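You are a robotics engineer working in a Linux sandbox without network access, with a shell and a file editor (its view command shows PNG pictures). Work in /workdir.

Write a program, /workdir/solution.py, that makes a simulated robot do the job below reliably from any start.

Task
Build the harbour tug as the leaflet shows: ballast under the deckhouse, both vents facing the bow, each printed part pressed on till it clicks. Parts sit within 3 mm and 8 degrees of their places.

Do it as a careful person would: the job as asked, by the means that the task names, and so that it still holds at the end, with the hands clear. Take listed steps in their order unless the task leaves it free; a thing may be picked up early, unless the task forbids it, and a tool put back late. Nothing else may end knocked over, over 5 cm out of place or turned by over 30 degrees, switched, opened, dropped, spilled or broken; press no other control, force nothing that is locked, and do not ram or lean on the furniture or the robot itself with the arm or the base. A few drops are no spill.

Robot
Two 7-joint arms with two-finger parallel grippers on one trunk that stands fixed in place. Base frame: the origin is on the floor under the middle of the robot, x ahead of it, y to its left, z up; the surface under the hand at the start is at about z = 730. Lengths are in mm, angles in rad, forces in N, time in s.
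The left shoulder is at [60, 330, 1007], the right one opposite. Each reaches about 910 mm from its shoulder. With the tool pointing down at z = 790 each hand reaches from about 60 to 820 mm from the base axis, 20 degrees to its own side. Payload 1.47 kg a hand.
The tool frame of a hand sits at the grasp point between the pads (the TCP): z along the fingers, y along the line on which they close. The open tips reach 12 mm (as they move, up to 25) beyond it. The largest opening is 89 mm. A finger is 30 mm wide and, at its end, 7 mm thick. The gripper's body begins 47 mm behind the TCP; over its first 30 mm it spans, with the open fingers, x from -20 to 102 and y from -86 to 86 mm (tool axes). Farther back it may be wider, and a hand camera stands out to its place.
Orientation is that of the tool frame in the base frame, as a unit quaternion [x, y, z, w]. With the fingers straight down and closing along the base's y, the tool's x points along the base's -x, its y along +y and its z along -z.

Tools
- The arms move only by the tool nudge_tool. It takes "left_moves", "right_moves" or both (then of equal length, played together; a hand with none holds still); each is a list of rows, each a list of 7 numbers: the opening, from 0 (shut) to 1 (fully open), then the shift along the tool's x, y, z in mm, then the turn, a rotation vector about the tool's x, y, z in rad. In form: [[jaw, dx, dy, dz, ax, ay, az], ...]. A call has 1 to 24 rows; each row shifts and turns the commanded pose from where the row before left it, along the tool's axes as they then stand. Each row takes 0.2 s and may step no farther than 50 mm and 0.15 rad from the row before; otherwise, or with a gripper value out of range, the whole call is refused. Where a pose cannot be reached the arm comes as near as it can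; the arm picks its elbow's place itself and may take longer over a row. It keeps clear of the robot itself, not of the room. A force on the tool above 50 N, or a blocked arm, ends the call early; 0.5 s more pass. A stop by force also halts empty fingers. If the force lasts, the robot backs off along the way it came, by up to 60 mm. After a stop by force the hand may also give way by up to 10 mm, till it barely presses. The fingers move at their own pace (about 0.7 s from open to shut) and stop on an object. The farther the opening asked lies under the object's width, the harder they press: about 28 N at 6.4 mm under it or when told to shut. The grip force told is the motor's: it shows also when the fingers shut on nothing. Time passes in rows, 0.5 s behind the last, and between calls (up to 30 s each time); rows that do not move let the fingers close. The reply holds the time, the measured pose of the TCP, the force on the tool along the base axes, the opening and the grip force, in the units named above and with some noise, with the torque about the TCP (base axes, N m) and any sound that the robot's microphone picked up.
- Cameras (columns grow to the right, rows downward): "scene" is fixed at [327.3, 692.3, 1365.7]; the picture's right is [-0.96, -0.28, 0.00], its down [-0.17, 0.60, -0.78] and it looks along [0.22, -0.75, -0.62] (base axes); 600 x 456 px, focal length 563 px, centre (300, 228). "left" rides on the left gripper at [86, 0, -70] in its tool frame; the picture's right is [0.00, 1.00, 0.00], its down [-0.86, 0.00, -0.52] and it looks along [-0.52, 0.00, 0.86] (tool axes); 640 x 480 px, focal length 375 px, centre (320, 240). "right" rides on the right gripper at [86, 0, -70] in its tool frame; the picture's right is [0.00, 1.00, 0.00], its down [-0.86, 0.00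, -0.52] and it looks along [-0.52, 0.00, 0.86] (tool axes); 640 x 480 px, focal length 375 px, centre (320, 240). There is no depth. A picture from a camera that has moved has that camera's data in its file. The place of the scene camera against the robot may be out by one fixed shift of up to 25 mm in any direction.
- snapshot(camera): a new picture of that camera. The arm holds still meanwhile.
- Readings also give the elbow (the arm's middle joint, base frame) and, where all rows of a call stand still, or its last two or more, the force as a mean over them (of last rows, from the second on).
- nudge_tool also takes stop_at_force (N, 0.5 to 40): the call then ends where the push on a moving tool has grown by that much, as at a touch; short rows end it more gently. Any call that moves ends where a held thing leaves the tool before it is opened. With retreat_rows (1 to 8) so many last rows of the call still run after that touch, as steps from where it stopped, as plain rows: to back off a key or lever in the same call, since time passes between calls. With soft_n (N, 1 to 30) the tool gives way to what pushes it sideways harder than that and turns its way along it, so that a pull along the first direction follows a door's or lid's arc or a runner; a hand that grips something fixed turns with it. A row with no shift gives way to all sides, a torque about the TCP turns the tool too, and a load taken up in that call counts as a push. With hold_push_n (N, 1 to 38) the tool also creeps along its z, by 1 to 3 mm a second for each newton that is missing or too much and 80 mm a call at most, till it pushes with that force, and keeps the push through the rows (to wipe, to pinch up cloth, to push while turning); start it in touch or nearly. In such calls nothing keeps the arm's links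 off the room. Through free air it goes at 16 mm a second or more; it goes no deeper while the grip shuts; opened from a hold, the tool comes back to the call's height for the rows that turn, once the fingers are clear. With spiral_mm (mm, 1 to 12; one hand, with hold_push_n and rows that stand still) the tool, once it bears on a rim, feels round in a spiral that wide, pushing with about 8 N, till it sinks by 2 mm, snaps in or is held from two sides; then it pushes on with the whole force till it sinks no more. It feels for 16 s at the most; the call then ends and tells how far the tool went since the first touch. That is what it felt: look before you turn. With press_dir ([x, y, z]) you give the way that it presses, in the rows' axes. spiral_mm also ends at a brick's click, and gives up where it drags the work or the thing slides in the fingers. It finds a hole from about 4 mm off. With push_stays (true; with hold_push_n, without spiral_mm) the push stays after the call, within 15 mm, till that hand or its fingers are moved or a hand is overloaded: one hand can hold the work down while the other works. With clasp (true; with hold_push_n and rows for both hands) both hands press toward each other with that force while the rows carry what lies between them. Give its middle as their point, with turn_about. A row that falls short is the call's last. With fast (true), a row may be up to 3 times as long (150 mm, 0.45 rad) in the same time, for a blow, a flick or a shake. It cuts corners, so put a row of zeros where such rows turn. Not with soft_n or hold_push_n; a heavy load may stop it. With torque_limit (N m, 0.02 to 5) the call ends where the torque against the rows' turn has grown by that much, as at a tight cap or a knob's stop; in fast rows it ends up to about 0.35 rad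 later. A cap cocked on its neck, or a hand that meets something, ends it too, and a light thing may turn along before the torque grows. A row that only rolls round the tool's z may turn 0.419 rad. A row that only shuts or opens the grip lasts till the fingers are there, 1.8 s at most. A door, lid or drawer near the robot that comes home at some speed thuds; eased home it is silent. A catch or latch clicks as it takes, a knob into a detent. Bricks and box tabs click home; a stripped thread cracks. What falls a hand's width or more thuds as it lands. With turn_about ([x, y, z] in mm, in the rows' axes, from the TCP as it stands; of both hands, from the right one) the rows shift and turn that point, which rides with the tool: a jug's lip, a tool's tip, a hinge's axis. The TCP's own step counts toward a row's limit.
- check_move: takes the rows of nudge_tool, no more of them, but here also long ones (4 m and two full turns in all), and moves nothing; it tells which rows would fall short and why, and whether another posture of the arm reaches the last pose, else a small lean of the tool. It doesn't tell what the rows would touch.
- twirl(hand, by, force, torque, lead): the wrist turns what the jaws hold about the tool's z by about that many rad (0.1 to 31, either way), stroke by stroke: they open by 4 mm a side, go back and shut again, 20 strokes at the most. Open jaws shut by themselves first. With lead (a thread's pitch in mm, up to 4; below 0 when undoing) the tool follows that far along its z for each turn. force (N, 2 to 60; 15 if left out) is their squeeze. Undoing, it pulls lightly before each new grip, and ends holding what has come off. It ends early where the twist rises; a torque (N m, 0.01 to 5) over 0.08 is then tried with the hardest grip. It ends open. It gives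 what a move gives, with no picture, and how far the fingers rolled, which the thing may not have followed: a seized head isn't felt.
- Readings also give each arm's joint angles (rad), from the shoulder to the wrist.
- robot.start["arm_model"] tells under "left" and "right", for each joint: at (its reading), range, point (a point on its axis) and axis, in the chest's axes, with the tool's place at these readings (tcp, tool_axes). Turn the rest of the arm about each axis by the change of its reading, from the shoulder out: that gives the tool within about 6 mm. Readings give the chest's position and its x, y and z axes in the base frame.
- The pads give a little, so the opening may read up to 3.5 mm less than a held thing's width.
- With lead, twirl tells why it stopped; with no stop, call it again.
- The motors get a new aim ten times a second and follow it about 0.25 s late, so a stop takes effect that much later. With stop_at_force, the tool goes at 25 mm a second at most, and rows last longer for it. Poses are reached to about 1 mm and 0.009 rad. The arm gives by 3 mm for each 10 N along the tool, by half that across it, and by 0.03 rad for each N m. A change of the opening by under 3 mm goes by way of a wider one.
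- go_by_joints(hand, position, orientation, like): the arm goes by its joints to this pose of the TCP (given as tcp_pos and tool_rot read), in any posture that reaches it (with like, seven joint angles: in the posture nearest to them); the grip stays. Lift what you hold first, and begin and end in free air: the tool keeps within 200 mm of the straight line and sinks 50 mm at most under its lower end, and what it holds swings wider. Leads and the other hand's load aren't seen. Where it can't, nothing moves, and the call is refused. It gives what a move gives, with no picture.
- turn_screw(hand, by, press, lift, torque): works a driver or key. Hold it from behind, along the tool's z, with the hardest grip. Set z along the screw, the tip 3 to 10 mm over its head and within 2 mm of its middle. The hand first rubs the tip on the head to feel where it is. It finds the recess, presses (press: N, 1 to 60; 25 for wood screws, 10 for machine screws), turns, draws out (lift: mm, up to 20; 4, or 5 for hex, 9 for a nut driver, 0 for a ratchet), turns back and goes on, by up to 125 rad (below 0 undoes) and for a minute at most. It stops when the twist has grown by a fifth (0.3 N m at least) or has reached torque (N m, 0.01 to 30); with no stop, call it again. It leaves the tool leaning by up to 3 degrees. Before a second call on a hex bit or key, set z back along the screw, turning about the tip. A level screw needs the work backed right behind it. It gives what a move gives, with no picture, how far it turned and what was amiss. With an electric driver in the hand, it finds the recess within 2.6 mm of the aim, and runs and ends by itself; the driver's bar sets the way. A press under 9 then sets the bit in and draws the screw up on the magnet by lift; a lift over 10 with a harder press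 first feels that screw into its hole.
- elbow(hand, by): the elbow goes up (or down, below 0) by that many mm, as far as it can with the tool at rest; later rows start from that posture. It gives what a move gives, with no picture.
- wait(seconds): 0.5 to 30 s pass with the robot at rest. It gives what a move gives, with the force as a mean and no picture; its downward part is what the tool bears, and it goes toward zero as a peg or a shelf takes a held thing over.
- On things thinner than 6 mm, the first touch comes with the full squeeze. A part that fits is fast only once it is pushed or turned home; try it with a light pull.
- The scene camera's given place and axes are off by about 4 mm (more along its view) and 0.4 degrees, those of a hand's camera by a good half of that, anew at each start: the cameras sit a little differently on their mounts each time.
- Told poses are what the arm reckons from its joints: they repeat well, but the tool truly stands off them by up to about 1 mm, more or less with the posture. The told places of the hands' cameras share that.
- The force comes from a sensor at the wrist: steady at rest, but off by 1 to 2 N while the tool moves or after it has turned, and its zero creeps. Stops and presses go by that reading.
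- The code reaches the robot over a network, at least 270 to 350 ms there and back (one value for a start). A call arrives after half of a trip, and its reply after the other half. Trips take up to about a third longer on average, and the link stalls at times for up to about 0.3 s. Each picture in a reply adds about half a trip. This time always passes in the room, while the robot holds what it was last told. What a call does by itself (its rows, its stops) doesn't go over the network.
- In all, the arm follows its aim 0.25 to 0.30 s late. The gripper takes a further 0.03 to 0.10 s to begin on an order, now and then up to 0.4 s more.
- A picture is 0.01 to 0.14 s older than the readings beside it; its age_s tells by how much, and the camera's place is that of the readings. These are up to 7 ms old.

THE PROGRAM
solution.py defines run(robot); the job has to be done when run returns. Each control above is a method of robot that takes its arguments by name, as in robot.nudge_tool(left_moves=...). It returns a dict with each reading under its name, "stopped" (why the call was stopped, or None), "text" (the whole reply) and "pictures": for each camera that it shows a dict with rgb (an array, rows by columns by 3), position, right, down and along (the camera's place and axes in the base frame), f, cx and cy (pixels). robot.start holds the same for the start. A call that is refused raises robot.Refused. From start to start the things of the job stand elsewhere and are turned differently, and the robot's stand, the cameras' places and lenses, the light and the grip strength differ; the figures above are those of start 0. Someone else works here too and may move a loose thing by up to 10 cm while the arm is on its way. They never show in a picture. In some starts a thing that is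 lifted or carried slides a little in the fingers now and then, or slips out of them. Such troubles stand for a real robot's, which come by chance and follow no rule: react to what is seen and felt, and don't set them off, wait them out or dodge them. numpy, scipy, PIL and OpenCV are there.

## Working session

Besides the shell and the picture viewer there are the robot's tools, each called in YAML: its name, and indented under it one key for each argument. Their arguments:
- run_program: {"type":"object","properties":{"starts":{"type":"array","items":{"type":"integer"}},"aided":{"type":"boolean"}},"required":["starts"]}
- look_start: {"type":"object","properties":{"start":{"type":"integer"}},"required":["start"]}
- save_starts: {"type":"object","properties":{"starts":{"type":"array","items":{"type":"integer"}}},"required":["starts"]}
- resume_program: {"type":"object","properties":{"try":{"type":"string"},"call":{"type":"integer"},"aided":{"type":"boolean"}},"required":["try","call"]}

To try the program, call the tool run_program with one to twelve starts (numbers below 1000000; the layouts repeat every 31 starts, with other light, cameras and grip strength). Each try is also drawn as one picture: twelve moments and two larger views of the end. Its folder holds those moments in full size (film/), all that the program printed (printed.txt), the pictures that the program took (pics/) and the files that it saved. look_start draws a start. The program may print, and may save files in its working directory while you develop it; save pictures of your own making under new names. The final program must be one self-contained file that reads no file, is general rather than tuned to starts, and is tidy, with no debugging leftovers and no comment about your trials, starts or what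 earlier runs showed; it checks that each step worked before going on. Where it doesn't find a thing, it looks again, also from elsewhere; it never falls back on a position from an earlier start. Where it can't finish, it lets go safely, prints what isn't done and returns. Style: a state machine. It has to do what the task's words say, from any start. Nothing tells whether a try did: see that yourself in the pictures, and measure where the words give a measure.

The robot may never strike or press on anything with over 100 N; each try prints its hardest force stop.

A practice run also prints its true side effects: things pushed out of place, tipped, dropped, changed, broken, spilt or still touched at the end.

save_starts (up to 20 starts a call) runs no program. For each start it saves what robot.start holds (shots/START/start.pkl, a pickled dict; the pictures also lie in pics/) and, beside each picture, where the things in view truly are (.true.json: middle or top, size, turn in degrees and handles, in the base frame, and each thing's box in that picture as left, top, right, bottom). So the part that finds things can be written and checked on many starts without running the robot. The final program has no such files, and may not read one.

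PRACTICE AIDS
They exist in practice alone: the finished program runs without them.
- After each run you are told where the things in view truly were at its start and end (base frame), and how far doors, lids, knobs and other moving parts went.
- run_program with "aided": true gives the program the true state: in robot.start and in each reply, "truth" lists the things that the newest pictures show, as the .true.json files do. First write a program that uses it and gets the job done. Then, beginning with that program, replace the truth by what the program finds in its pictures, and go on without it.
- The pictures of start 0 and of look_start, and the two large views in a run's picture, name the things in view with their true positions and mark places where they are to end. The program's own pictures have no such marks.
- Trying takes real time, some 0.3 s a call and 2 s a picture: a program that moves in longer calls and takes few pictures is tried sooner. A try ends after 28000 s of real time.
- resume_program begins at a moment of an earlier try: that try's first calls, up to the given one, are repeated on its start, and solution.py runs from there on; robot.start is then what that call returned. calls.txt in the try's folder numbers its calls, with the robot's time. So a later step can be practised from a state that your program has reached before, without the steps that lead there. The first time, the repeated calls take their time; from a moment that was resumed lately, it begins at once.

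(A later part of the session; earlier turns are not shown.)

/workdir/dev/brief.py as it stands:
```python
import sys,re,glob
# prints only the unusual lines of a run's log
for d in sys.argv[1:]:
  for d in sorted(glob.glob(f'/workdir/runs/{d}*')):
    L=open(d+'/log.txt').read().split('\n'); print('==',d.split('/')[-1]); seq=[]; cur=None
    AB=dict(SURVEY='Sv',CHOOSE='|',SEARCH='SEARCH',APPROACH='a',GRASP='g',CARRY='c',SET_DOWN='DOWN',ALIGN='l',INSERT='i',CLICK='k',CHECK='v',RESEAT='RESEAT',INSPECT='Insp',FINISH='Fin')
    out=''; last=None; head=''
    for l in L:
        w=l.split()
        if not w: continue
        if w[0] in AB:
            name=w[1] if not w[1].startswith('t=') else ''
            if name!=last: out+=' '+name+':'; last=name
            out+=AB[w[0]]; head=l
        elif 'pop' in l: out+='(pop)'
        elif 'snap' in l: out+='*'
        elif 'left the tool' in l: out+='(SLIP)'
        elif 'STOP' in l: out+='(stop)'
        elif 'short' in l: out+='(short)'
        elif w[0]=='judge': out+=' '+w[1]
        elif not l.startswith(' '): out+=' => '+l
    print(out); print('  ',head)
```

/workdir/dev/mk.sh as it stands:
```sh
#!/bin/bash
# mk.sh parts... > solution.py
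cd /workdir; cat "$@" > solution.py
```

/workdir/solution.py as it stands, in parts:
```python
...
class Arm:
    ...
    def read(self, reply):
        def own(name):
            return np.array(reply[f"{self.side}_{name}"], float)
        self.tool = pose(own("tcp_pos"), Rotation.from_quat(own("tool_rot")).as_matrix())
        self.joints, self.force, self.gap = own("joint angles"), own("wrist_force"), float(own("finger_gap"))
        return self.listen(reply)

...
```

```bash
cd /workdir; cat src/b_models.py; cat dev/log.py
```

```text
# ----------------------------------------------------------------------------
# The kit. A part's frame is at the middle of its foot, with x toward the bow
# once it is mounted.
# ----------------------------------------------------------------------------

PAINTS = {
    "white": (0.9, 0.9, 0.89), "peg": (0.69, 0.72, 0.78), "grey": (0.43, 0.45, 0.49),
    "black": (0.18, 0.19, 0.2), "glass": (0.22, 0.26, 0.3), "hand": (0.15, 0.15, 0.15),
    "yellow": (0.65, 0.51, 0.19), "orange": (0.81, 0.4, 0.23), "red": (0.72, 0.3, 0.28),
    "green": (0.19, 0.31, 0.25), "sage": (0.45, 0.52, 0.51), "blue": (0.19, 0.26, 0.39),
    "rope": (0.66, 0.6, 0.47), "deck": (0.53, 0.47, 0.39), "wood": (0.43, 0.34, 0.25),
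    "hollow": (0.55, 0.55, 0.54), "print": (0.9, 0.9, 0.9), "ground": (0.75, 0.75, 0.75),
}
PAINT_NAMES = list(PAINTS)
SIDES = (1, -1)
X, Y = 0, 1
ROUND = 16
TABLE = 730.0
DECK = 42.5


@dataclass
class Grip:
    """Two opposite faces that the pads may close on."""
    axis: int
    width: float
    across: float           # half the faces' level extent
    heights: tuple
    middle: float = 0.0
    floor: float = -np.inf  # the part is wider below this height
    rough: bool = False     # good enough to stand the part up, but not to mount it


@dataclass(eq=False)
class Kind:
    name: str
    solids: list
    marks: tuple            # the paints that give it away
    folds: int              # in how many ways it may be turned about z and look the same
    grips: tuple = ()

    def __post_init__(self):
        self.shape = Shape(self.solids)
        self.marked = Shape([solid for solid in self.solids if solid.paint in self.marks])
        self.white = "peg" in self.marks        # it may lie so that only its plain walls show
        self.turns = np.array([pose(turn=UP * 2 * np.pi * k / self.folds) for k in range(self.folds)])

    def stances(self):
        """The directions in its frame that may point up when it lies still on the table."""
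        volumes = [ConvexHull(solid.corners).volume for solid in self.solids]
        centre = np.average([solid.corners.mean(0) for solid in self.solids], 0, volumes)
        faces = ConvexHull(self.shape.corners).equations
        normals, depths = faces[:, :3], -faces @ np.r_[centre, 1]
        cosines = normals @ normals.T
        inside = (depths - depths[:, None] * cosines) / np.sqrt(np.maximum(1 - cosines ** 2, 1e-9))
        room = np.where(np.abs(cosines) > 0.997, np.inf, inside).min(1)
        ups = [UP]
        for face in np.argsort(-room):
            if room[face] > 0.3 and (self.turns[:, :3, :3] @ -normals[face] @ np.transpose(ups)).max() < 0.98:
                ups.append(-normals[face])
        return np.array(ups)

    def nearest(self, T, like):
        """Of the poses that look the same as T, the one nearest to like."""
        M = like[:3, :3].T @ T[:3, :3]
        spin = np.arctan2(M[1, 0] - M[0, 1], M[0, 0] + M[1, 1])
        if self.folds < ROUND:
            spin = np.round(spin * self.folds / (2 * np.pi)) * 2 * np.pi / self.folds
        return T @ pose(turn=-UP * spin)


def hull_solids(outlined):
    """The hull on its stand. Its pegs are known exactly, its outline only roughly."""
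    half = [(-147.5, 18.9, 48), (-141.5, 29.7, 48), (-131.5, 38, 48), (-119.5, 43.6, 48), (-101.5, 46.3, 48),
            (58.5, 46.4, 48), (78.5, 43.7, 49), (98.5, 36.6, 50.5), (118.5, 25.2, 52), (133.5, 14, 54.5)]
    rail = np.array([(-150, 0, 48), *half, (146, 0, 55), *[(x, -y, z) for x, y, z in half[::-1]]])
    outer = rail[:, :2]
    inward = unit(np.roll(outer, -1, 0) - outer)[:, ::-1] * (1, -1)
    mitre = inward + np.roll(inward, 1, 0)
    inner = outer + 3.6 * mitre / np.sum(mitre * inward, 1)[:, None]

    def slab(paint, ring, z):
        return Solid(paint, [np.c_[ring, np.full(len(ring), h)] for h in z], traced=False)

    def post(k):
        return [(*outer[k], DECK - 5), rail[k], (*inner[k], rail[k, 2]), (*inner[k], DECK - 5)]

    return [block("wood", (323, 119.5), (0, 17.5), traced=outlined),
            slab("black", outer, (17, DECK - 0.1)), slab("deck", inner, (DECK - 0.1, DECK)),
            *[Solid("black", [post(k - 1), post(k)], outlined) for k in range(len(rail))],
            *[block("peg", size, (DECK, DECK + 5), (x, 0), 1) for x, size in (
                (-126.5, (8, 20)), (-95.6, (7, 24)), (-61.7, (14, 26)), (101.7, (10, 16)))],
            *[block("peg", (83.8, 7.1), (DECK, DECK + 7), (20, s * 16.05), 1) for s in SIDES],
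            *[block("peg", (16.5, 25), (DECK, DECK + 7), (20 + s * 33.65, 0), 1) for s in SIDES]]


HULL = Kind("hull", hull_solids(outlined=True), ("deck", "wood"), 1)
LEAFLET = Kind("leaflet", [solid.moved(pose((-25, 0, 0), (0, 0.53, 0))) for solid in (
    block("wood", (0.2, 144), (25.5, 76.5), (-0.1, 0)),
    *[block("print", (6, 420), (z, z + 12), (3, 122), traced=False) for z in range(0, 300, 12)])], ("wood",), 1)
BALLAST = Kind("ballast", [block("yellow", (49.7, 23.8), (0.6, 17.6))], ("yellow",), 2,
               (Grip(Y, 24, 24, (1, 17)), Grip(X, 50, 11, (1, 17))))
DECKHOUSE = Kind("deckhouse", [
    block("white", (109.8, 51.9), (0.4, 25.9)), block("sage", (107.7, 49.8), (25.9, 26)),
    block("hollow", (85, 40), (0.3, 0.4)),
    block("peg", (24, 28), (26, 32), (32, 0), 1),
    *[block("peg", (5.7, 5.7), (26, 33.9), (-9, s * 16), 1) for s in SIDES],
    *[turned("peg", [(26, 4), (32.9, 4), (33.9, 3)], at=(-41, s * 14, 0)) for s in SIDES]], ("sage", "peg"), 1,
    (Grip(Y, 52, 54, (1, 25)), Grip(X, 24, 13, (26, 31.5), middle=32, floor=26)))
WINCH = Kind("winch", [
    block("green", (23.6, 37.4), (0.4, 9.6)), turned("rope", [(-12, 6.8), (12, 6.8)], Y, (0, 0, 19)),
    *[turned("green", [(s * 12, 9.9), (s * 15, 9.9)], Y, (0, 0, 19)) for s in SIDES]], ("green",), 2,
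    (Grip(Y, 30, 7, (12, 26), floor=9.6), Grip(Y, 37.6, 11, (1, 9)), Grip(X, 23.8, 18, (1, 9))))
RAFT = Kind("raft", [
    block("grey", (15.2, 29.4), (0, 9.2)),
    turned("orange", [(-19, 4.8), (-16.4, 7.9), (16.4, 7.9), (19, 4.8)], Y, (0, 0, 15.7)),
    *[turned("white", [(s * 7.85, 8.1), (s * 10.15, 8.1)], Y, (0, 0, 15.7)) for s in SIDES]], ("orange",), 2,
    (Grip(X, 16, 14, (1, 17)), Grip(Y, 38, 3, (12.7, 18.7))))
BOLLARD = Kind("bollard", [
    block("black", (13.7, 33.4), (0.2, 9.3)), block("black", (4.5, 31.6), (15.2, 19.2)),
    *[turned("black", [(9.3, 3.9), (23.6, 3.9)], at=(0, s * 10, 0)) for s in SIDES],
    *[turned("black", [(23.6, 5.1), (25.5, 5.1)], at=(0, s * 10, 0)) for s in SIDES]], ("black",), 2,
    (Grip(Y, 34, 6.5, (1, 9)), Grip(X, 14, 16, (1, 9)), Grip(Y, 33, 2, (15.5, 19), rough=True)))
WINDLASS = Kind("windlass", [
    block("blue", (17.7, 25.6), (0.5, 9.5)), turned("grey", [(-7, 4.35), (7, 4.35)], Y, (0, 0, 16)),
    *[turned("blue", [(s * 7, 6.9), (s * 10, 6.9)], Y, (0, 0, 16)) for s in SIDES]], ("blue",), 2,
    (Grip(Y, 20, 5, (11, 21), floor=9.5), Grip(Y, 26, 8, (1, 9)), Grip(X, 18, 12, (1, 9))))
FUNNEL = Kind("funnel", [
    turned("yellow", [(0.8, 8.35), (31.7, 8.35)]), turned("red", [(23.6, 8.45), (27.6, 8.45)]),
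    turned("black", [(31.7, 8.6), (39.8, 8.6)])], ("yellow",), ROUND, (Grip(Y, 17, 0, (1, 39)),))
VENT = Kind("vent", [
    block("orange", (12.5, 12.5), (0.3, 11.5)), turned("orange", [(11.5, 4.45), (21, 4.45)]),
    turned("orange", [(-4.2, 5), (0.5, 6.15), (6.45, 6.4)], X, (0, 0, 22)),
    turned("black", [(6.45, 5.2), (6.55, 5.2)], X, (0, 0, 22))], ("orange",), 1,
    (Grip(Y, 13, 6, (1, 11)), Grip(X, 13, 6, (1, 11)),
     Grip(Y, 13, 5, (20, 24), rough=True), Grip(X, 12, 4, (18, 26), middle=0.6, rough=True)))
WHEELHOUSE = Kind("wheelhouse", [
    block("white", (35.7, 39.7), (0.7, 23.8)), block("peg", (21.8, 25.8), (23.8, 29), chamfer=1),
    block("hollow", (25, 29), (0.6, 0.7)),
    *[block("glass", (8, 39.9), (11.5, 20.6), (k * 11, 0)) for k in (-1, 0, 1)],
    *[block("glass", (35.9, 9), (11.5, 20.6), (0, k * 12)) for k in (-1, 0, 1)]], ("peg", "glass"), 2,
    (Grip(Y, 40, 17, (1, 23)), Grip(X, 36, 19, (1, 23))))
ROOF = Kind("roof", [
    block("red", (41.3, 45.2), (0.6, 9.2)), turned("peg", [(9.2, 3), (16.8, 3), (17.8, 2)])], ("red",), 2,
    (Grip(Y, 46, 20, (1, 9)), Grip(X, 42, 22, (1, 9))))
MAST = Kind("mast", [
    turned("white", [(0.2, 7.5), (16, 7.5), (17.6, 1.8)]), turned("white", [(17.6, 1.8), (54, 1.8)]),
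    *[turned("yellow", [(z, 3.9), (z + 5.2, 2.7)]) for z in (29.2, 38.2, 47.1)]], ("yellow",), ROUND,
    (Grip(Y, 15, 0, (1, 16)),))


@dataclass(eq=False)
class Step:
    kind: Kind
    at: tuple               # in the hull's frame, from the deck up
    peg: float              # how far the part slides onto its peg or into its well

    def __post_init__(self):
        self.place = pose(np.add(self.at, UP * DECK))
        self.solids = [solid.moved(self.place) for solid in self.kind.solids]
        self.printed = self.kind is not BALLAST
        self.stacked = self.at[2] > 0


STEPS = [Step(BALLAST, (20, 0, 0), 7), Step(DECKHOUSE, (20, 0, 0), 7), Step(WINCH, (-61.7, 0, 0), 5),
         Step(RAFT, (-126.5, 0, 0), 5), Step(BOLLARD, (-95.6, 0, 0), 5), Step(WINDLASS, (101.7, 0, 0), 5),
         *[Step(FUNNEL, (-21, s * 14, 26), 8) for s in SIDES], *[Step(VENT, (11, s * 16, 26), 8) for s in SIDES],
         Step(WHEELHOUSE, (52, 0, 26), 6), Step(ROOF, (52, 0, 50), 5), Step(MAST, (52, 0, 59), 9)]


# ----------------------------------------------------------------------------
# The gripper, in the tool's frame
# ----------------------------------------------------------------------------

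FULL_GAP = 88.8
PALM = [block("hand", (40, 104), (-77, -47)), block("hand", (70, 104), (-153, -77)),
        block("hand", (36, 40), (-100, -62), (90, 0)), block("hand", (70, 20), (-135, -85), (55, 0)),
        block("hand", (27, 38), (-122, -80), (-43, 0))]
WRIST = [turned("hand", [(-330, 62), (-153, 62)], sides=12)]
CAMERA_MOUNT = pose((85.7, 0, -70.5), Rotation.from_matrix(
    [[0, -0.8557, -0.5174], [1, 0, 0], [0, -0.5174, 0.8557]]).as_matrix())


def fingertip(gap):
    """How far the fingertips reach beyond the TCP."""
    return np.sqrt(55 ** 2 - (gap / 2 - 8.94) ** 2) - 30.04


def finger_solids(gap):
    tip, g = fingertip(gap), gap / 2

    def plate(y, half, z, corner):
        ring = [(half, z[0]), (half, z[1] - corner), (half - 0.3 * corner, z[1] - 0.3 * corner), (half - corner, z[1])]
        ring += [(-x, h) for x, h in ring[::-1]]
        return Solid("hand", [[(x, side, h) for x, h in ring] for side in y])

    return [solid for s in SIDES for solid in (
        plate((s * g, s * (g + 1.5)), 14.6, (tip - 38, tip - 1.25), 2.5),
        plate((s * (g + 1.5), s * (g + 6.85)), 15.9, (tip - 36, tip - 0.8), 2.5),
        plate((s * (g + 1.5), s * (g + 13.8)), 7.9, (tip - 46, tip - 9.8), 2.8),
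        block("hand", (33, 18), (tip - 80, tip - 38), (0, s * (g + 10.5)), traced=False),
        block("hand", (30, 30), (tip - 80, tip - 45), (0, s * (g + 27)), traced=False))]


@functools.cache
def gripper_points(width, slack):
    """Points on the fingertips, and on the rest of the hand, as it opens by slack from that width."""
    solids = finger_solids(width) + finger_solids(min(width + slack, FULL_GAP))
    return (skin([s for s in solids if s.traced], 6),
            np.vstack([skin([s for s in solids if not s.traced] + PALM, 12), skin(WRIST, 25)]))




# ---------------- development harness ----------------
import time, pickle
np.set_printoptions(suppress=True, linewidth=220, precision=1)
def v6(T): return np.r_[T[:3,3],turn_of(T)*100].round(1)
DEV=dict(t=0,calls=0,pics=0,truth=None)
def _wrap(cls,name,after):
    f=getattr(cls,name)
    def g(self,*a,**k):
        r=f(self,*a,**k); after(self,r,*a,**k); return r
    setattr(cls,name,g)
_read=Arm.listen
def _r(self,reply):
    _read(self,reply); DEV['t']=reply.get('time',DEV['t']); DEV['calls']+=1
    if reply.get('truth'): DEV['truth']=reply['truth']
    h=[l for l in reply['text'].split('\n') if l.startswith('heard')]
    if h: print('      ',h,self.force)
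    if reply.get('stopped'): print('       STOP',reply['stopped'][:90],self.tool[:3,3],self.gap)
    return reply
Arm.listen=_r
def _shot(self,r): DEV['pics']+=1
_wrap(Arm,'shoot',_shot)
def _fol(self,r,*path,**k):
    if not r: print('       short',v6(inverse(path[-1])@self.tool),self.joints.round(2).tolist())
_wrap(Arm,'follow',_fol)
_press=Arm.press
def _p(self,goal,beyond,force,stride,way=-UP):
    f0=self.force; T0=self.tool; _press(self,goal,beyond,force,stride,way); print('      press',(self.tool-T0)[:3,3],'over floor %.1f'%((goal-self.tool)[:3,3]@way+beyond),self.force-f0)
Arm.press=_p
_refit=Bench.refit
def _rf(self,part,pictures,any_turn=False):
    T=part.pose; f=_refit(self,part,pictures,any_turn)
    print('      refit',part.kind.name,v6(inverse(T)@part.pose),'%.2f/%d'%(f.score,f.seen)); return f
Bench.refit=_rf
_find=Bench.find
def _fd(self,part,pictures,*a,**k):
    t=time.process_time(); f=_find(self,part,pictures,*a,**k)
    tr=[np.round(x['centre']).tolist() for x in DEV['truth'] or [] if part.kind.name in x['name'].split()[-1:]+x['name'].split()[:1]*('ballast' in x['name'])] if k.get('lying') else ''
    print('      find',part.kind.name,None if f.pose is None else (apply(f.pose,part.kind.shape.middle).round().tolist(),(f.pose[2,:3]*10).round().tolist()),'%.2f/%d %.0fs'%(f.score,f.seen,time.process_time()-t),'pic',DEV['pics'],'truth',tr); return f
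Bench.find=_fd
_fit=fit
def fit(*a,**k):
    DEV['fit']=f=_fit(*a,**k); DEV.setdefault('fits',[]).append(f); del DEV['fits'][:-3]; return f
_rh=Bench.refit_hull
def _h(self,picture,reach):
    T=self.hull.pose; r=_rh(self,picture,reach); print('      hull',v6(inverse(T)@DEV['fit'].pose),'%.2f/%d'%(DEV['fit'].score,DEV['fit'].seen),r); return r
Bench.refit_hull=_h
_ho=Builder.refit_hold
def _o(self,picture):
    g=self.move.grasp; r=_ho(self,picture); print('      hold',v6(inverse(self.move.grasp)@g),['%.2f'%f.score for f in DEV['fits']],r,self.arm.gap); return r
Builder.refit_hold=_o
_rv=Bench.review
def _rvw(self,picture,part,within):
    h=self.hull
    if not h.lost and h is not part and picture.inside(picture.project(h.middle),40):
        f=_judge(self.tug(True).shape,h.pose,[picture],self.things(h)); print('      tug %.2f/%d'%(f.score,f.seen))
    _rv(self,picture,part,within)
Bench.review=_rvw
_re=Arm.swing
def _ree(self,goal):
    q=self.joints; T=self.tool; _re(self,goal)
    print('      swing %.2f -> %.2f moved %.1f'%(q[2],self.joints[2],distance(T,self.tool)))
Arm.swing=_ree
_judge=judge
import io,contextlib,sys
LOG=None
def print(*a,**k):
    global LOG
    import builtins
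    if LOG is None: LOG=open("log.txt","w")
    builtins.print(*a,file=LOG,flush=True)
    s=" ".join(map(str,a))
    if s.startswith(("The tug","Not m","Joints","!")): builtins.print(s)
def _loop(self,state=State.SURVEY):
    global judge
    while state is not State.END:
        t=time.process_time()
        print(f"{state.name} {self.step.kind.name if self.step else ''} t={DEV['t']:.0f} call={DEV['calls']-2} pic={DEV['pics']} cpu={t:.0f} {dict(self.sounds)}")
        if state is State.APPROACH or state is State.CARRY:
            m=self.move; T=m.pick(self.part)
            print('      move',m.arm.side,m.width,'mounts' if m.mounts else m.to[:3,3],'cost %.1f'%m.cost,'at',T[:3,3],'tilt %.0f'%np.degrees(np.arccos(-T[2,2].clip(-1,1))),'grasp',m.grasp[:3,3],m.grasp[:3,2],'up',self.part.pose[2,:3],m.skew or '')
        if state is State.INSPECT:
            def judge(*a): f=_judge(*a); print('      judge %.2f/%d'%(f.score,f.seen)); return f
        else: judge=_judge
        if state is State.CHOOSE: snapshot_state(self)
        state=HOOK(self,state) or getattr(self,state.name.lower())()
def HOOK(self,state): return None
NAMES={k.name:k for k in (HULL,*Bench.BOLDEST_FIRST)}
def snapshot_state(b):
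    if b.held: return
    d=dict(parts=[(p.kind.name,p.pose,p.lost) for p in b.bench.parts],mounted=[STEPS.index(s) for s in b.bench.mounted],foreign=np.packbits(b.bench.foreign),
           sounds=dict(b.sounds),arm=b.arms.index(b.arm),arms=[(a.cast,a.mount_error,a.opening) for a in b.arms],unheard=b.unheard)
    pickle.dump(d,open('state_%04d.pkl'%(DEV['calls']-2),'wb'))
def restore(b,d):
    b.bench.parts=[Part(NAMES[n],T,l) for n,T,l in d['parts']]; b.bench.hull=b.bench.parts[0]; b.bench.mounted=[STEPS[i] for i in d['mounted']]
    b.bench.foreign=np.unpackbits(d['foreign']).reshape(500,750).astype(bool); b.sounds.clear(); b.sounds.update(d['sounds']); b.arm=b.arms[d['arm']]; b.unheard=d['unheard']
    for a,(c,e,o) in zip(b.arms,d['arms']): a.cast,a.mount_error,a.opening=c,e,o
Builder.run=_loop
```

```bash
cd /workdir; rm -rf src_v5; cp -r src src_v5; dev/mk.sh src/[a-i]_*.py dev/log.py; python -c "import ast;ast.parse(open('solution.py').read())"
```

```text
(no output)
```

run_program:
  starts: [312,314,317,319,320,323,324,326,327]

```text
start 312: the program ran to its end; ended at 1397 s after 924 calls; force stops 0; side effects: none; picture: runs/040_start312/film.png
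truly, at the start (base frame, mm): tug hull middle [566.0, 110.0, 757.0], turned 171.0 degrees; ballast block middle [847.0, 340.0, 739.0], turned 137.0 degrees; deckhouse middle [583.0, 388.0, 747.0], turned 52.0 degrees; towing winch middle [708.0, 355.0, 744.0], turned 179.0 degrees; towing bollard middle [464.0, 297.0, 743.0], turned 130.0 degrees; life raft middle [698.0, 227.0, 742.0], turned 94.0 degrees; anchor windlass middle [623.0, -294.0, 741.0], turned 169.0 degrees; tug funnel middle [562.0, -77.0, 750.0], turned -50.0 degrees; tug funnel middle [799.0, -166.0, 750.0], turned -98.0 degrees; cowl vent middle [627.0, -163.0, 744.0], turned 45.0 degrees; cowl vent middle [533.0, -241.0, 744.0], turned -106.0 degrees; wheelhouse middle [843.0, -218.0, 744.0], turned 87.0 degrees; wheelhouse roof middle [677.0, -231.0, 739.0], turned -110.0 degrees; lamp mast middle [537.0, -1.0, 757.0], turned 15.0 degrees; corner post middle [586.0, -469.0, 766.0], turned 82.0 degrees
truly, at the end (base frame, mm): tug hull middle [566.0, 110.0, 757.0], turned 171.0 degrees; deckhouse middle [546.0, 113.0, 789.0], turned 171.0 degrees; towing winch middle [627.0, 100.0, 787.0], turned 171.0 degrees; towing bollard middle [661.0, 94.0, 785.0], turned 171.0 degrees; life raft middle [692.0, 90.0, 784.0], turned -9.0 degrees; anchor windlass middle [465.0, 125.0, 784.0], turned -10.0 degrees; tug funnel middle [585.0, 92.0, 818.0], turned 61.0 degrees; tug funnel middle [589.0, 120.0, 818.0], turned -44.0 degrees; cowl vent middle [558.0, 127.0, 812.0], turned 172.0 degrees; cowl vent middle [553.0, 95.0, 812.0], turned 174.0 degrees; wheelhouse middle [515.0, 118.0, 813.0], turned 171.0 degrees; wheelhouse roof middle [515.0, 118.0, 831.0], turned -9.0 degrees; lamp mast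 middle [515.0, 118.0, 859.0], turned 62.0 degrees; corner post middle [580.0, -655.0, 766.0], turned -82.0 degrees; corner post middle [586.0, -593.0, 766.0], turned 10.0 degrees; corner post middle [580.0, -531.0, 766.0], turned -96.0 degrees
The tug is built.

start 314: the program ran to its end; ended at 1438 s after 929 calls; force stops 0; side effects: none; picture: runs/040_start314/film.png
truly, at the start (base frame, mm): tug hull middle [422.0, 200.0, 757.0], turned 68.0 degrees; ballast block middle [612.0, 294.0, 739.0], turned 131.0 degrees; deckhouse middle [562.0, 488.0, 747.0], turned 38.0 degrees; towing winch middle [641.0, 225.0, 744.0], turned 162.0 degrees; towing bollard middle [751.0, 460.0, 743.0], turned -38.0 degrees; life raft middle [672.0, 392.0, 742.0], turned -178.0 degrees; anchor windlass middle [727.0, 212.0, 741.0], turned 32.0 degrees; tug funnel middle [673.0, -218.0, 750.0], turned 92.0 degrees; tug funnel middle [501.0, -113.0, 750.0], turned -33.0 degrees; cowl vent middle [763.0, -175.0, 744.0], turned -83.0 degrees; cowl vent middle [673.0, 79.0, 744.0], turned 106.0 degrees; wheelhouse middle [762.0, -70.0, 744.0], turned -86.0 degrees; wheelhouse roof middle [703.0, -1.0, 739.0], turned -28.0 degrees; lamp mast middle [575.0, 89.0, 757.0], turned 92.0 degrees; corner post middle [536.0, -319.0, 766.0], turned 82.0 degrees
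truly, at the end (base frame, mm): tug hull middle [421.0, 201.0, 757.0], turned 68.0 degrees; deckhouse middle [429.0, 219.0, 789.0], turned 68.0 degrees; towing winch middle [398.0, 143.0, 787.0], turned 68.0 degrees; towing bollard middle [386.0, 112.0, 785.0], turned -111.0 degrees; life raft middle [374.0, 83.0, 784.0], turned 68.0 degrees; anchor windlass middle [459.0, 295.0, 784.0], turned -112.0 degrees; tug funnel middle [400.0, 186.0, 818.0], turned -65.0 degrees; tug funnel middle [426.0, 176.0, 818.0], turned 25.0 degrees; cowl vent middle [440.0, 205.0, 812.0], turned 68.0 degrees; cowl vent middle [410.0, 217.0, 812.0], turned 68.0 degrees; wheelhouse middle [440.0, 249.0, 813.0], turned -112.0 degrees; wheelhouse roof middle [440.0, 249.0, 831.0], turned 68.0 degrees; lamp mast middle [440.0, 249.0, 859.0], turned -105.0 degrees; corner post middle [530.0, -505.0, 766.0], turned -82.0 degrees; corner post middle [536.0, -443.0, 766.0], turned 10.0 degrees
The tug is built.

start 317: the program ran to its end; ended at 875 s after 573 calls; force stops 0; side effects: none; picture: runs/040_start317/film.png
truly, at the start (base frame, mm): tug hull middle [625.0, 137.0, 757.0], turned -91.0 degrees; ballast block middle [483.0, 47.0, 739.0], turned 117.0 degrees; deckhouse middle [766.0, 394.0, 747.0], turned 77.0 degrees; towing winch middle [472.0, 112.0, 744.0], turned 38.0 degrees; towing bollard middle [738.0, 145.0, 743.0], turned -36.0 degrees; life raft middle [777.0, 221.0, 742.0], turned -101.0 degrees; anchor windlass middle [511.0, -78.0, 741.0], turned -162.0 degrees; tug funnel middle [432.0, -131.0, 750.0], turned -66.0 degrees; tug funnel middle [735.0, 5.0, 750.0], turned 45.0 degrees; cowl vent middle [626.0, -188.0, 744.0],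 turned 178.0 degrees; cowl vent middle [697.0, -125.0, 744.0], turned -75.0 degrees; wheelhouse middle [674.0, -207.0, 744.0], turned -106.0 degrees; wheelhouse roof middle [725.0, -70.0, 739.0], turned -110.0 degrees; lamp mast middle [502.0, -233.0, 757.0], turned 103.0 degrees; corner post middle [536.0, -419.0, 766.0], turned 82.0 degrees; corner post middle [530.0, -481.0, 766.0], turned -96.0 degrees
truly, at the end (base frame, mm): tug hull middle [624.0, 138.0, 757.0], turned -91.0 degrees; deckhouse middle [624.0, 118.0, 789.0], turned -91.0 degrees; towing winch middle [626.0, 200.0, 787.0], turned 89.0 degrees; towing bollard middle [626.0, 234.0, 785.0], turned 89.0 degrees; life raft middle [627.0, 265.0, 784.0], turned -91.0 degrees; anchor windlass middle [623.0, 36.0, 784.0], turned -92.0 degrees; tug funnel middle [639.0, 158.0, 818.0], turned -136.0 degrees; tug funnel middle [611.0, 159.0, 818.0], turned 66.0 degrees; cowl vent middle [608.0, 127.0, 812.0], turned -91.0 degrees; cowl vent middle [640.0, 126.0, 812.0], turned -92.0 degrees; wheelhouse middle [624.0, 86.0, 813.0], turned 89.0 degrees; wheelhouse roof middle [624.0, 86.0, 831.0], turned -91.0 degrees; lamp mast middle [624.0, 86.0, 859.0], turned -120.0 degrees
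The tug is built.

start 319: the program ran to its end; ended at 21834 s after 9024 calls; force stops 0; side effects: none; picture: runs/040_start319/film.png
truly, at the start (base frame, mm): tug hull middle [477.0, -59.0, 757.0], turned -178.0 degrees; ballast block middle [595.0, 279.0, 739.0], turned 71.0 degrees; deckhouse middle [718.0, 371.0, 747.0], turned -91.0 degrees; towing winch middle [480.0, 262.0, 744.0], turned 55.0 degrees; towing bollard middle [701.0, 252.0, 743.0], turned -119.0 degrees; life raft middle [687.0, -100.0, 742.0], turned 106.0 degrees; anchor windlass middle [763.0, -208.0, 741.0], turned -135.0 degrees; tug funnel middle [847.0, -297.0, 750.0], turned -125.0 degrees; tug funnel middle [790.0, -353.0, 750.0], turned -36.0 degrees; cowl vent middle [663.0, 87.0, 744.0], turned 24.0 degrees; cowl vent middle [698.0, -226.0, 744.0], turned -113.0 degrees; wheelhouse middle [567.0, 93.0, 744.0], turned 138.0 degrees; wheelhouse roof middle [584.0, -292.0, 739.0], turned 179.0 degrees; lamp mast middle [485.0, -205.0, 757.0], turned 132.0 degrees; corner post middle [586.0, -469.0, 766.0], turned 82.0 degrees
truly, at the end (base frame, mm): tug hull middle [477.0, -60.0, 757.0], turned -178.0 degrees; deckhouse middle [457.0, -60.0, 789.0], turned -178.0 degrees; towing winch middle [539.0, -58.0, 787.0], turned -178.0 degrees; towing bollard middle [573.0, -56.0, 785.0], turned 1.0 degrees; life raft middle [604.0, -55.0, 784.0], turned 2.0 degrees; anchor windlass middle [375.0, -63.0, 784.0], turned -177.0 degrees; tug funnel middle [847.0, -297.0, 750.0], turned -125.0 degrees; tug funnel middle [790.0, -353.0, 750.0], turned -36.0 degrees; cowl vent middle [663.0, 87.0, 744.0], turned 24.0 degrees; cowl vent middle [698.0,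 -226.0, 744.0], turned -113.0 degrees; wheelhouse middle [567.0, 93.0, 744.0], turned 138.0 degrees; wheelhouse roof middle [584.0, -292.0, 739.0], turned 179.0 degrees; lamp mast middle [485.0, -205.0, 757.0], turned 132.0 degrees; corner post middle [580.0, -655.0, 766.0], turned -82.0 degrees; corner post middle [586.0, -593.0, 766.0], turned 10.0 degrees; corner post middle [580.0, -531.0, 766.0], turned -96.0 degrees
Not mounted: funnel, funnel, vent, vent, wheelhouse, roof, mast

start 320: the program ran to its end; ended at 5874 s after 2557 calls; force stops 0; side effects: none; picture: runs/040_start320/film.png
truly, at the start (base frame, mm): tug hull middle [622.0, 80.0, 757.0], turned -90.0 degrees; ballast block middle [507.0, 7.0, 739.0], turned 91.0 degrees; deckhouse middle [481.0, 130.0, 747.0], turned -143.0 degrees; towing winch middle [677.0, 374.0, 744.0], turned 101.0 degrees; towing bollard middle [697.0, 315.0, 743.0], turned 64.0 degrees; life raft middle [772.0, 54.0, 742.0], turned -29.0 degrees; anchor windlass middle [774.0, -110.0, 741.0], turned 176.0 degrees; tug funnel middle [561.0, -144.0, 750.0], turned 59.0 degrees; tug funnel middle [472.0, -58.0, 750.0], turned 141.0 degrees; cowl vent middle [577.0, 317.0, 744.0], turned -150.0 degrees; cowl vent middle [701.0, -305.0, 744.0], turned 8.0 degrees; wheelhouse middle [437.0, -193.0, 744.0], turned -1.0 degrees; wheelhouse roof middle [554.0, -297.0, 739.0], turned 170.0 degrees; lamp mast middle [626.0, -138.0, 757.0], turned 58.0 degrees; clouded film middle [575.0, 630.0, 740.0], turned 0.0 degrees; corner post middle [536.0, -469.0, 766.0], turned 82.0 degrees
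truly, at the end (base frame, mm): tug hull middle [621.0, 80.0, 757.0], turned -90.0 degrees; deckhouse middle [621.0, 60.0, 789.0], turned -90.0 degrees; towing winch middle [621.0, 142.0, 787.0], turned -90.0 degrees; towing bollard middle [697.0, 315.0, 743.0], turned 64.0 degrees; life raft middle [772.0, 54.0, 742.0], turned -29.0 degrees; anchor windlass middle [774.0, -110.0, 741.0], turned 176.0 degrees; tug funnel middle [561.0, -144.0, 750.0], turned 59.0 degrees; tug funnel middle [472.0, -58.0, 750.0], turned 141.0 degrees; cowl vent middle [577.0, 317.0, 744.0], turned -150.0 degrees; cowl vent middle [701.0, -305.0, 744.0], turned 8.0 degrees; wheelhouse middle [437.0, -193.0, 744.0], turned -1.0 degrees; wheelhouse roof middle [554.0, -297.0, 739.0], turned 170.0 degrees; lamp mast middle [626.0, -138.0, 757.0], turned 58.0 degrees; clouded film middle [575.0, 630.0, 740.0], turned 0.0 degrees
Not mounted: raft, bollard, windlass, funnel, funnel, vent, vent, wheelhouse, roof, mast

start 323: the program ran to its end; ended at 1746 s after 773 calls; force stops 0; side effects: none; picture: runs/040_start323/film.png
truly, at the start (base frame, mm): tug hull middle [631.0, 197.0, 757.0], turned -79.0 degrees; ballast block middle [760.0, 479.0, 739.0], turned 124.0 degrees; deckhouse middle [634.0, 488.0, 747.0], turned -103.0 degrees; towing winch middle [488.0, 167.0, 744.0], turned 62.0 degrees; towing bollard middle [702.0, 399.0, 743.0], turned -105.0 degrees; life raft middle [388.0, 306.0, 742.0], turned 150.0 degrees; anchor windlass middle [760.0, 183.0, 741.0], turned 107.0 degrees; tug funnel middle [631.0, -25.0, 750.0], turned 98.0 degrees; tug funnel middle [768.0, -40.0, 750.0], turned 68.0 degrees; cowl vent middle [667.0, -129.0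, 744.0], turned -169.0 degrees; cowl vent middle [772.0, 84.0, 744.0], turned 155.0 degrees; wheelhouse middle [461.0, 306.0, 744.0], turned -81.0 degrees; wheelhouse roof middle [565.0, -63.0, 739.0], turned 25.0 degrees; lamp mast middle [494.0, 245.0, 757.0], turned -144.0 degrees; corner post middle [536.0, -319.0, 766.0], turned 82.0 degrees; corner post middle [530.0, -381.0, 766.0], turned -96.0 degrees
truly, at the end (base frame, mm): tug hull middle [630.0, 197.0, 757.0], turned -79.0 degrees; deckhouse middle [634.0, 177.0, 789.0], turned -79.0 degrees; towing winch middle [618.0, 258.0, 787.0], turned -79.0 degrees; towing bollard middle [612.0, 291.0, 785.0], turned 101.0 degrees; life raft middle [606.0, 321.0, 784.0], turned -78.0 degrees; anchor windlass middle [456.0, -97.0, 741.0], turned 30.0 degrees; tug funnel middle [631.0, -25.0, 750.0], turned 98.0 degrees; tug funnel middle [768.0, -40.0, 750.0], turned 68.0 degrees; cowl vent middle [667.0, -129.0, 744.0], turned -169.0 degrees; cowl vent middle [772.0, 84.0, 744.0], turned 155.0 degrees; wheelhouse middle [461.0, 306.0, 744.0], turned -81.0 degrees; wheelhouse roof middle [565.0, -63.0, 739.0], turned 25.0 degrees; lamp mast middle [494.0, 245.0, 757.0], turned -144.0 degrees; corner post middle [530.0, -505.0, 766.0], turned -82.0 degrees; corner post middle [536.0, -443.0, 766.0], turned 10.0 degrees
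Not mounted: windlass, funnel, funnel, vent, vent, wheelhouse, roof, mast

start 324: the program ran to its end; ended at 710 s after 324 calls; force stops 0; side effects: none; picture: runs/040_start324/film.png
truly, at the start (base frame, mm): tug hull middle [603.0, 169.0, 757.0], turned -89.0 degrees; ballast block middle [459.0, 236.0, 739.0], turned 114.0 degrees; deckhouse middle [751.0, 271.0, 747.0], turned -63.0 degrees; towing winch middle [751.0, 72.0, 744.0], turned -144.0 degrees; towing bollard middle [753.0, 569.0, 743.0], turned 55.0 degrees; life raft middle [693.0, 468.0, 742.0], turned -57.0 degrees; anchor windlass middle [588.0, -47.0, 741.0], turned -128.0 degrees; tug funnel middle [765.0, 6.0, 750.0], turned -162.0 degrees; tug funnel middle [741.0, -184.0, 750.0], turned 176.0 degrees; cowl vent middle [673.0, -129.0, 744.0], turned 6.0 degrees; cowl vent middle [695.0, 123.0, 744.0], turned -172.0 degrees; wheelhouse middle [476.0, 92.0, 744.0], turned -172.0 degrees; wheelhouse roof middle [564.0, -127.0, 739.0], turned -12.0 degrees; lamp mast middle [378.0, 109.0, 757.0], turned -67.0 degrees; corner post middle [536.0, -319.0, 766.0], turned 82.0 degrees; corner post middle [530.0, -381.0, 766.0], turned -96.0 degrees
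truly, at the end (base frame, mm): tug hull middle [603.0, 169.0, 757.0], turned -89.0 degrees; deckhouse middle [603.0, 149.0, 789.0], turned -89.0 degrees; towing winch middle [810.0, 287.0, 748.0], turned 12.0 degrees; towing bollard middle [753.0, 569.0, 743.0], turned 55.0 degrees; life raft middle [693.0, 468.0, 742.0], turned -57.0 degrees; anchor windlass middle [588.0, -47.0, 741.0], turned -128.0 degrees; tug funnel middle [765.0, 6.0, 750.0], turned -162.0 degrees; tug funnel middle [741.0, -184.0, 750.0], turned 176.0 degrees; cowl vent middle [673.0, -129.0, 744.0], turned 6.0 degrees; cowl vent middle [695.0, 123.0, 744.0], turned -172.0 degrees; wheelhouse middle [476.0, 92.0, 744.0], turned -172.0 degrees; wheelhouse roof middle [564.0, -127.0, 739.0], turned -12.0 degrees; lamp mast middle [378.0, 109.0, 757.0], turned -67.0 degrees
Not mounted: winch, raft, bollard, windlass, funnel, funnel, vent, vent, wheelhouse, roof, mast

start 326: the program ran to its end; ended at 883 s after 582 calls; force stops 0; side effects: none; picture: runs/040_start326/film.png
truly, at the start (base frame, mm): tug hull middle [562.0, 138.0, 757.0], turned -89.0 degrees; ballast block middle [410.0, 471.0, 739.0], turned 73.0 degrees; deckhouse middle [807.0, 390.0, 747.0], turned 174.0 degrees; towing winch middle [495.0, 432.0, 744.0], turned -5.0 degrees; towing bollard middle [601.0, 415.0, 743.0], turned -6.0 degrees; life raft middle [714.0, -30.0, 742.0], turned 164.0 degrees; anchor windlass middle [771.0, 112.0, 741.0], turned 93.0 degrees; tug funnel middle [446.0, 195.0, 750.0], turned -89.0 degrees; tug funnel middle [707.0, -90.0, 750.0], turned 102.0 degrees; cowl vent middle [666.0, 123.0, 744.0], turned -129.0 degrees; cowl vent middle [690.0,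 85.0, 744.0], turned 18.0 degrees; wheelhouse middle [578.0, -118.0, 744.0], turned -45.0 degrees; wheelhouse roof middle [599.0, -203.0, 739.0], turned -4.0 degrees; lamp mast middle [460.0, -1.0, 757.0], turned 169.0 degrees; corner post middle [536.0, -369.0, 766.0], turned 82.0 degrees
truly, at the end (base frame, mm): tug hull middle [561.0, 138.0, 757.0], turned -89.0 degrees; deckhouse middle [562.0, 118.0, 789.0], turned -89.0 degrees; towing winch middle [561.0, 200.0, 787.0], turned 90.0 degrees; towing bollard middle [560.0, 234.0, 785.0], turned 91.0 degrees; life raft middle [560.0, 265.0, 784.0], turned 91.0 degrees; anchor windlass middle [562.0, 36.0, 784.0], turned 91.0 degrees; tug funnel middle [575.0, 159.0, 818.0], turned 65.0 degrees; tug funnel middle [547.0, 159.0, 818.0], turned 165.0 degrees; cowl vent middle [577.0, 127.0, 812.0], turned -88.0 degrees; cowl vent middle [545.0, 127.0, 812.0], turned -90.0 degrees; wheelhouse middle [562.0, 86.0, 813.0], turned 91.0 degrees; wheelhouse roof middle [562.0, 86.0, 831.0], turned 91.0 degrees; lamp mast middle [562.0, 86.0, 859.0], turned 76.0 degrees; corner post middle [530.0, -555.0, 766.0], turned -82.0 degrees; corner post middle [536.0, -493.0, 766.0], turned 10.0 degrees; corner post middle [530.0, -431.0, 766.0], turned -96.0 degrees
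The tug is built.

start 327: the program ran to its end; ended at 868 s after 567 calls; force stops 0; side effects: none; picture: runs/040_start327/film.png
truly, at the start (base frame, mm): tug hull middle [579.0, -69.0, 757.0], turned -86.0 degrees; ballast block middle [729.0, 4.0, 739.0], turned 136.0 degrees; deckhouse middle [419.0, -16.0, 747.0], turned -65.0 degrees; towing winch middle [693.0, 83.0, 744.0], turned -164.0 degrees; towing bollard middle [480.0, 156.0, 743.0], turned -20.0 degrees; life raft middle [782.0, -82.0, 742.0], turned -70.0 degrees; anchor windlass middle [687.0, -179.0, 741.0], turned 73.0 degrees; tug funnel middle [520.0, -304.0, 750.0], turned -29.0 degrees; tug funnel middle [680.0, -338.0, 750.0], turned -72.0 degrees; cowl vent middle [682.0, -75.0, 744.0], turned 173.0 degrees; cowl vent middle [602.0, -276.0, 744.0], turned -64.0 degrees; wheelhouse middle [741.0, -279.0, 744.0], turned -22.0 degrees; wheelhouse roof middle [438.0, -180.0, 739.0], turned -72.0 degrees; lamp mast middle [477.0, -322.0, 757.0], turned -137.0 degrees; corner post middle [536.0, -619.0, 766.0], turned 82.0 degrees
truly, at the end (base frame, mm): tug hull middle [578.0, -69.0, 757.0], turned -86.0 degrees; deckhouse middle [580.0, -89.0, 789.0], turned -86.0 degrees; towing winch middle [575.0, -7.0, 787.0], turned -86.0 degrees; towing bollard middle [572.0, 27.0, 785.0], turned -86.0 degrees; life raft middle [571.0, 57.0, 784.0], turned -86.0 degrees; anchor windlass middle [585.0, -171.0, 784.0], turned 94.0 degrees; tug funnel middle [563.0, -49.0, 818.0], turned 87.0 degrees; tug funnel middle [591.0, -47.0, 818.0], turned 122.0 degrees; cowl vent middle [595.0, -79.0, 812.0], turned -86.0 degrees; cowl vent middle [563.0, -81.0, 812.0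], turned -87.0 degrees; wheelhouse middle [582.0, -121.0, 813.0], turned 94.0 degrees; wheelhouse roof middle [582.0, -121.0, 831.0], turned 94.0 degrees; lamp mast middle [582.0, -121.0, 859.0], turned 77.0 degrees; corner post middle [536.0, -619.0, 766.0], turned 82.0 degrees; corner post middle [530.0, -681.0, 766.0], turned -96.0 degrees; corner post middle [536.0, -743.0, 766.0], turned 10.0 degrees
The tug is built.
```

```bash
cd /workdir; python dev/brief.py 040 | cut -c1-1500; ls -la runs/040_start319 | head -5; for s in 312 314 317 319 320 323 324 326 327; do stat -c '%y %n' runs/040_start$s/log.txt; done
```

```text
== 040_start312
 ballast:Sv|SEARCH|agcliv deckhouse:|a|SEARCH|agcli*v winch:|agcli*v raft:|agcli*v bollard:|agcli*v windlass:|agcli*v funnel:|agclik*v|agclik*v vent:|agclik*v|agcli(pop)k*v wheelhouse:|RESEAT*|agclik*v roof:|agclik*v mast:|agclik*(pop)v :|RESEAT*|Insp 0.39/480 0.45/186 0.59/186 0.55/133 0.48/97 0.41/135 0.40/137 0.45/123 0.49/118 0.13/74 0.75/167 0.50/173|Fin => The tug is built.
   FINISH  t=1382 call=917 pic=104 cpu=162 {'snap': 14, 'pop': 2}
== 040_start314
 ballast:Sv|agcliv deckhouse:|agcli*v winch:|agcli*v raft:|agcli*v bollard:|agcli*v windlass:|agc(SLIP)(short)|SEARCH|agcli*v funnel:|agclik*v|agclik*v vent:|agclik*v|agcli(pop)k*v wheelhouse:|RESEAT*|agclik*v roof:|agclik*v mast:|agcli(pop)k*v :|RESEAT(pop)**|Insp 0.45/490 0.44/186 0.49/185 0.30/134 0.32/99 0.35/137 0.37/136 0.43/119 0.49/124 0.24/70 0.71/166 0.49/190|Fin => The tug is built.
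   FINISH  t=1427 call=923 pic=100 cpu=147 {'snap': 15, 'pop': 3}
== 040_start317
 ballast:Sv|agcliv deckhouse:|agcli*v winch:|agcli*v raft:|agcli*v bollard:|agcli*v windlass:|agcli*v funnel:|agclik*v|agclik*v vent:|agclik*v|agclik*v wheelhouse:|agclik*v roof:|agclik*v mast:|agclik*v :|Insp 0.34/385 0.34/138 0.38/190 0.20/144 0.46/160 0.38/124 0.41/126 0.39/150 0.37/151 0.39/101 0.74/190 0.53/175|Fin => The tug is built.
   FINISH  t=860 call=566 pic=88 cpu=123 {'snap': 12}
== 040_start319
 ballast:Sv|SEARCH|SEARCH|SEARCH|SEARCH|SEARCH|SEARCH(short)(short)|SEARCH|SEARCH|agc(SLIP)(short)|SEARCH|agc|SEARCH(SLIP)(short)|agcliv|SEARCH|kv deckhouse:|SEARCH|SEARCH|SEARCH|SEARCH|SEARCH|SEARCH(short)(short)|SEARCH|SEARCH|agcli*v winch:|SEARCH|SEARCH|SEARCH|SEARCH|SEARCH|SEARCH|SEARCH|SEARCH|agcli*v raft:|SEARCH|SEARCH|SEARCH|SEARCH|SEARCH|SEARCH|SEARCH|SEARCH(short)(short)|agcli*v bollard:|SEARCH|SEARCH|SEARCH|SEARCH|SEARCH(short)(short)|SEARCH|SEARCH(short)(short)|SEARCH|agcli*v windlass:|SEARCH|SEARCH|SEARCH|SEARCH|SEARCH|SEARCH|SEARCH|SEARCH|agcDOWN|agcli*v funnel:|SEARCH(short)(short)|SEARCH|SEARCH|SEARCH|SEARCH|SEARCH|SEARCH|SEARCH|Fin => Not mounted: funnel, funnel, vent, vent, wheelhouse, roof, mast
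   FINISH funnel t=21823 call=9020 pic=1540 cpu=6330 {'snap': 5}
== 040_start320
 ballast:Sv|SEARCH|SEARCH|SEARCH|SEARCH|agcliv deckhouse:|SEARCH|SEARCH|SEARCH|SEARCH|agcli*v winch:|SEARCH|SEARCH|SEARCH|SEARCH|agcli*v raft:|SEARCH|SEARCH|SEARCH|SEARCH||SEARCH||SEARCH||SEARCH||SEARCH|Fin => Not mounted: raft, bollard, windlass, funnel, funnel, vent, vent, wheelhouse, roof, mast
   FINISH raft t=5865 call=2554 pic=391 cpu=1403 {'snap': 2}
== 040_start323
 ballast:Sv|agcliv deckhouse:|agcli*v winch:|agcli*v raft:|agcli*v bollard:|agcli*v windlass:|agcli*(pop)v|SEARCH|ag|a|SEARCH|a|SEARCH|a|SEARCH|agcDOWN|a|Fin => Not mounted: windlass, funnel, funnel, vent, vent, wheelhouse, roof, mast
   FINISH windlass t=1727 call=763 pic=108 cpu=565 {'snap': 5, 'pop': 1}
== 040_start324
 ballast:Sv|SEARCH|agcliv deckhouse:|agcli*v winch:|agcli*(pop)v|SEARCH||SEARCH||SEARCH||SEARCH||Fin => Not mounted: winch, raft, bollard, windlass, funnel, funnel, vent, vent, wheelhouse, roof, mast
   FINISH winch t=669 call=316 pic=55 cpu=242 {'snap': 2, 'pop': 1}
== 040_start326
 ballast:Sv|agcliv deckhouse:|agcli*v winch:|agcli*v raft:|agcli*v bollard:|agcli*v windlass:|agcli*v funnel:|agclik*v|agclik*v vent:|agclik*v|a|agclik*v wheelhouse:|agclik*v roof:|agclik*v mast:|agclik*v :|Insp 0.37/413 0.26/135 0.38/190 0.18/154 0.49/160 0.36/120 0.41/125 0.39/151 0.39/149 0.40/108 0.81/189 0.55/177|Fin => The tug is built.
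   FINISH  t=869 call=575 pic=89 cpu=131 {'snap': 12}
== 040_start327
 ballast:Sv|agcliv deckhouse:|agcli*v winch:|agcli*v raft:|agcli*v bollard:|agcli*v windlass:|agcli*v funnel:|agclik*v|agclik*v vent:|agclik*v|agclik*v wheelhouse:|agclik*v roof:|agclik*v mast:|agclik*v :|Insp 0.36/383 0.48/152 0.53/177 0.43/148 0.31/99 0.38/142 0.40/130 0.47/116 0.43/128 0.17/77 0.66/168 0.48/192|Fin => The tug is built.
   FINISH  t=855 call=562 pic=88 cpu=121 {'snap': 12}
total 5516
drwxr-xr-x  4 agent agent    4096 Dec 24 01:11 .
drwxr-xr-x 77 agent agent    4096 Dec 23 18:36 ..
-rw-r--r--  1 agent agent  228312 Jan  1  1970 calls.txt
drwxr-xr-x  2 agent agent    4096 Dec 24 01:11 film
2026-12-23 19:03:04.910003972 +0000 runs/040_start312/log.txt
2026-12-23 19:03:24.617109704 +0000 runs/040_start314/log.txt
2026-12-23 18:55:02.224441720 +0000 runs/040_start317/log.txt
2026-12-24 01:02:10.545542416 +0000 runs/040_start319/log.txt
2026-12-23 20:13:22.068230656 +0000 runs/040_start320/log.txt
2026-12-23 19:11:20.668397780 +0000 runs/040_start323/log.txt
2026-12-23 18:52:53.420447505 +0000 runs/040_start324/log.txt
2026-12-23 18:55:56.756439271 +0000 runs/040_start326/log.txt
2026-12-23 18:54:29.900443172 +0000 runs/040_start327/log.txt
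```

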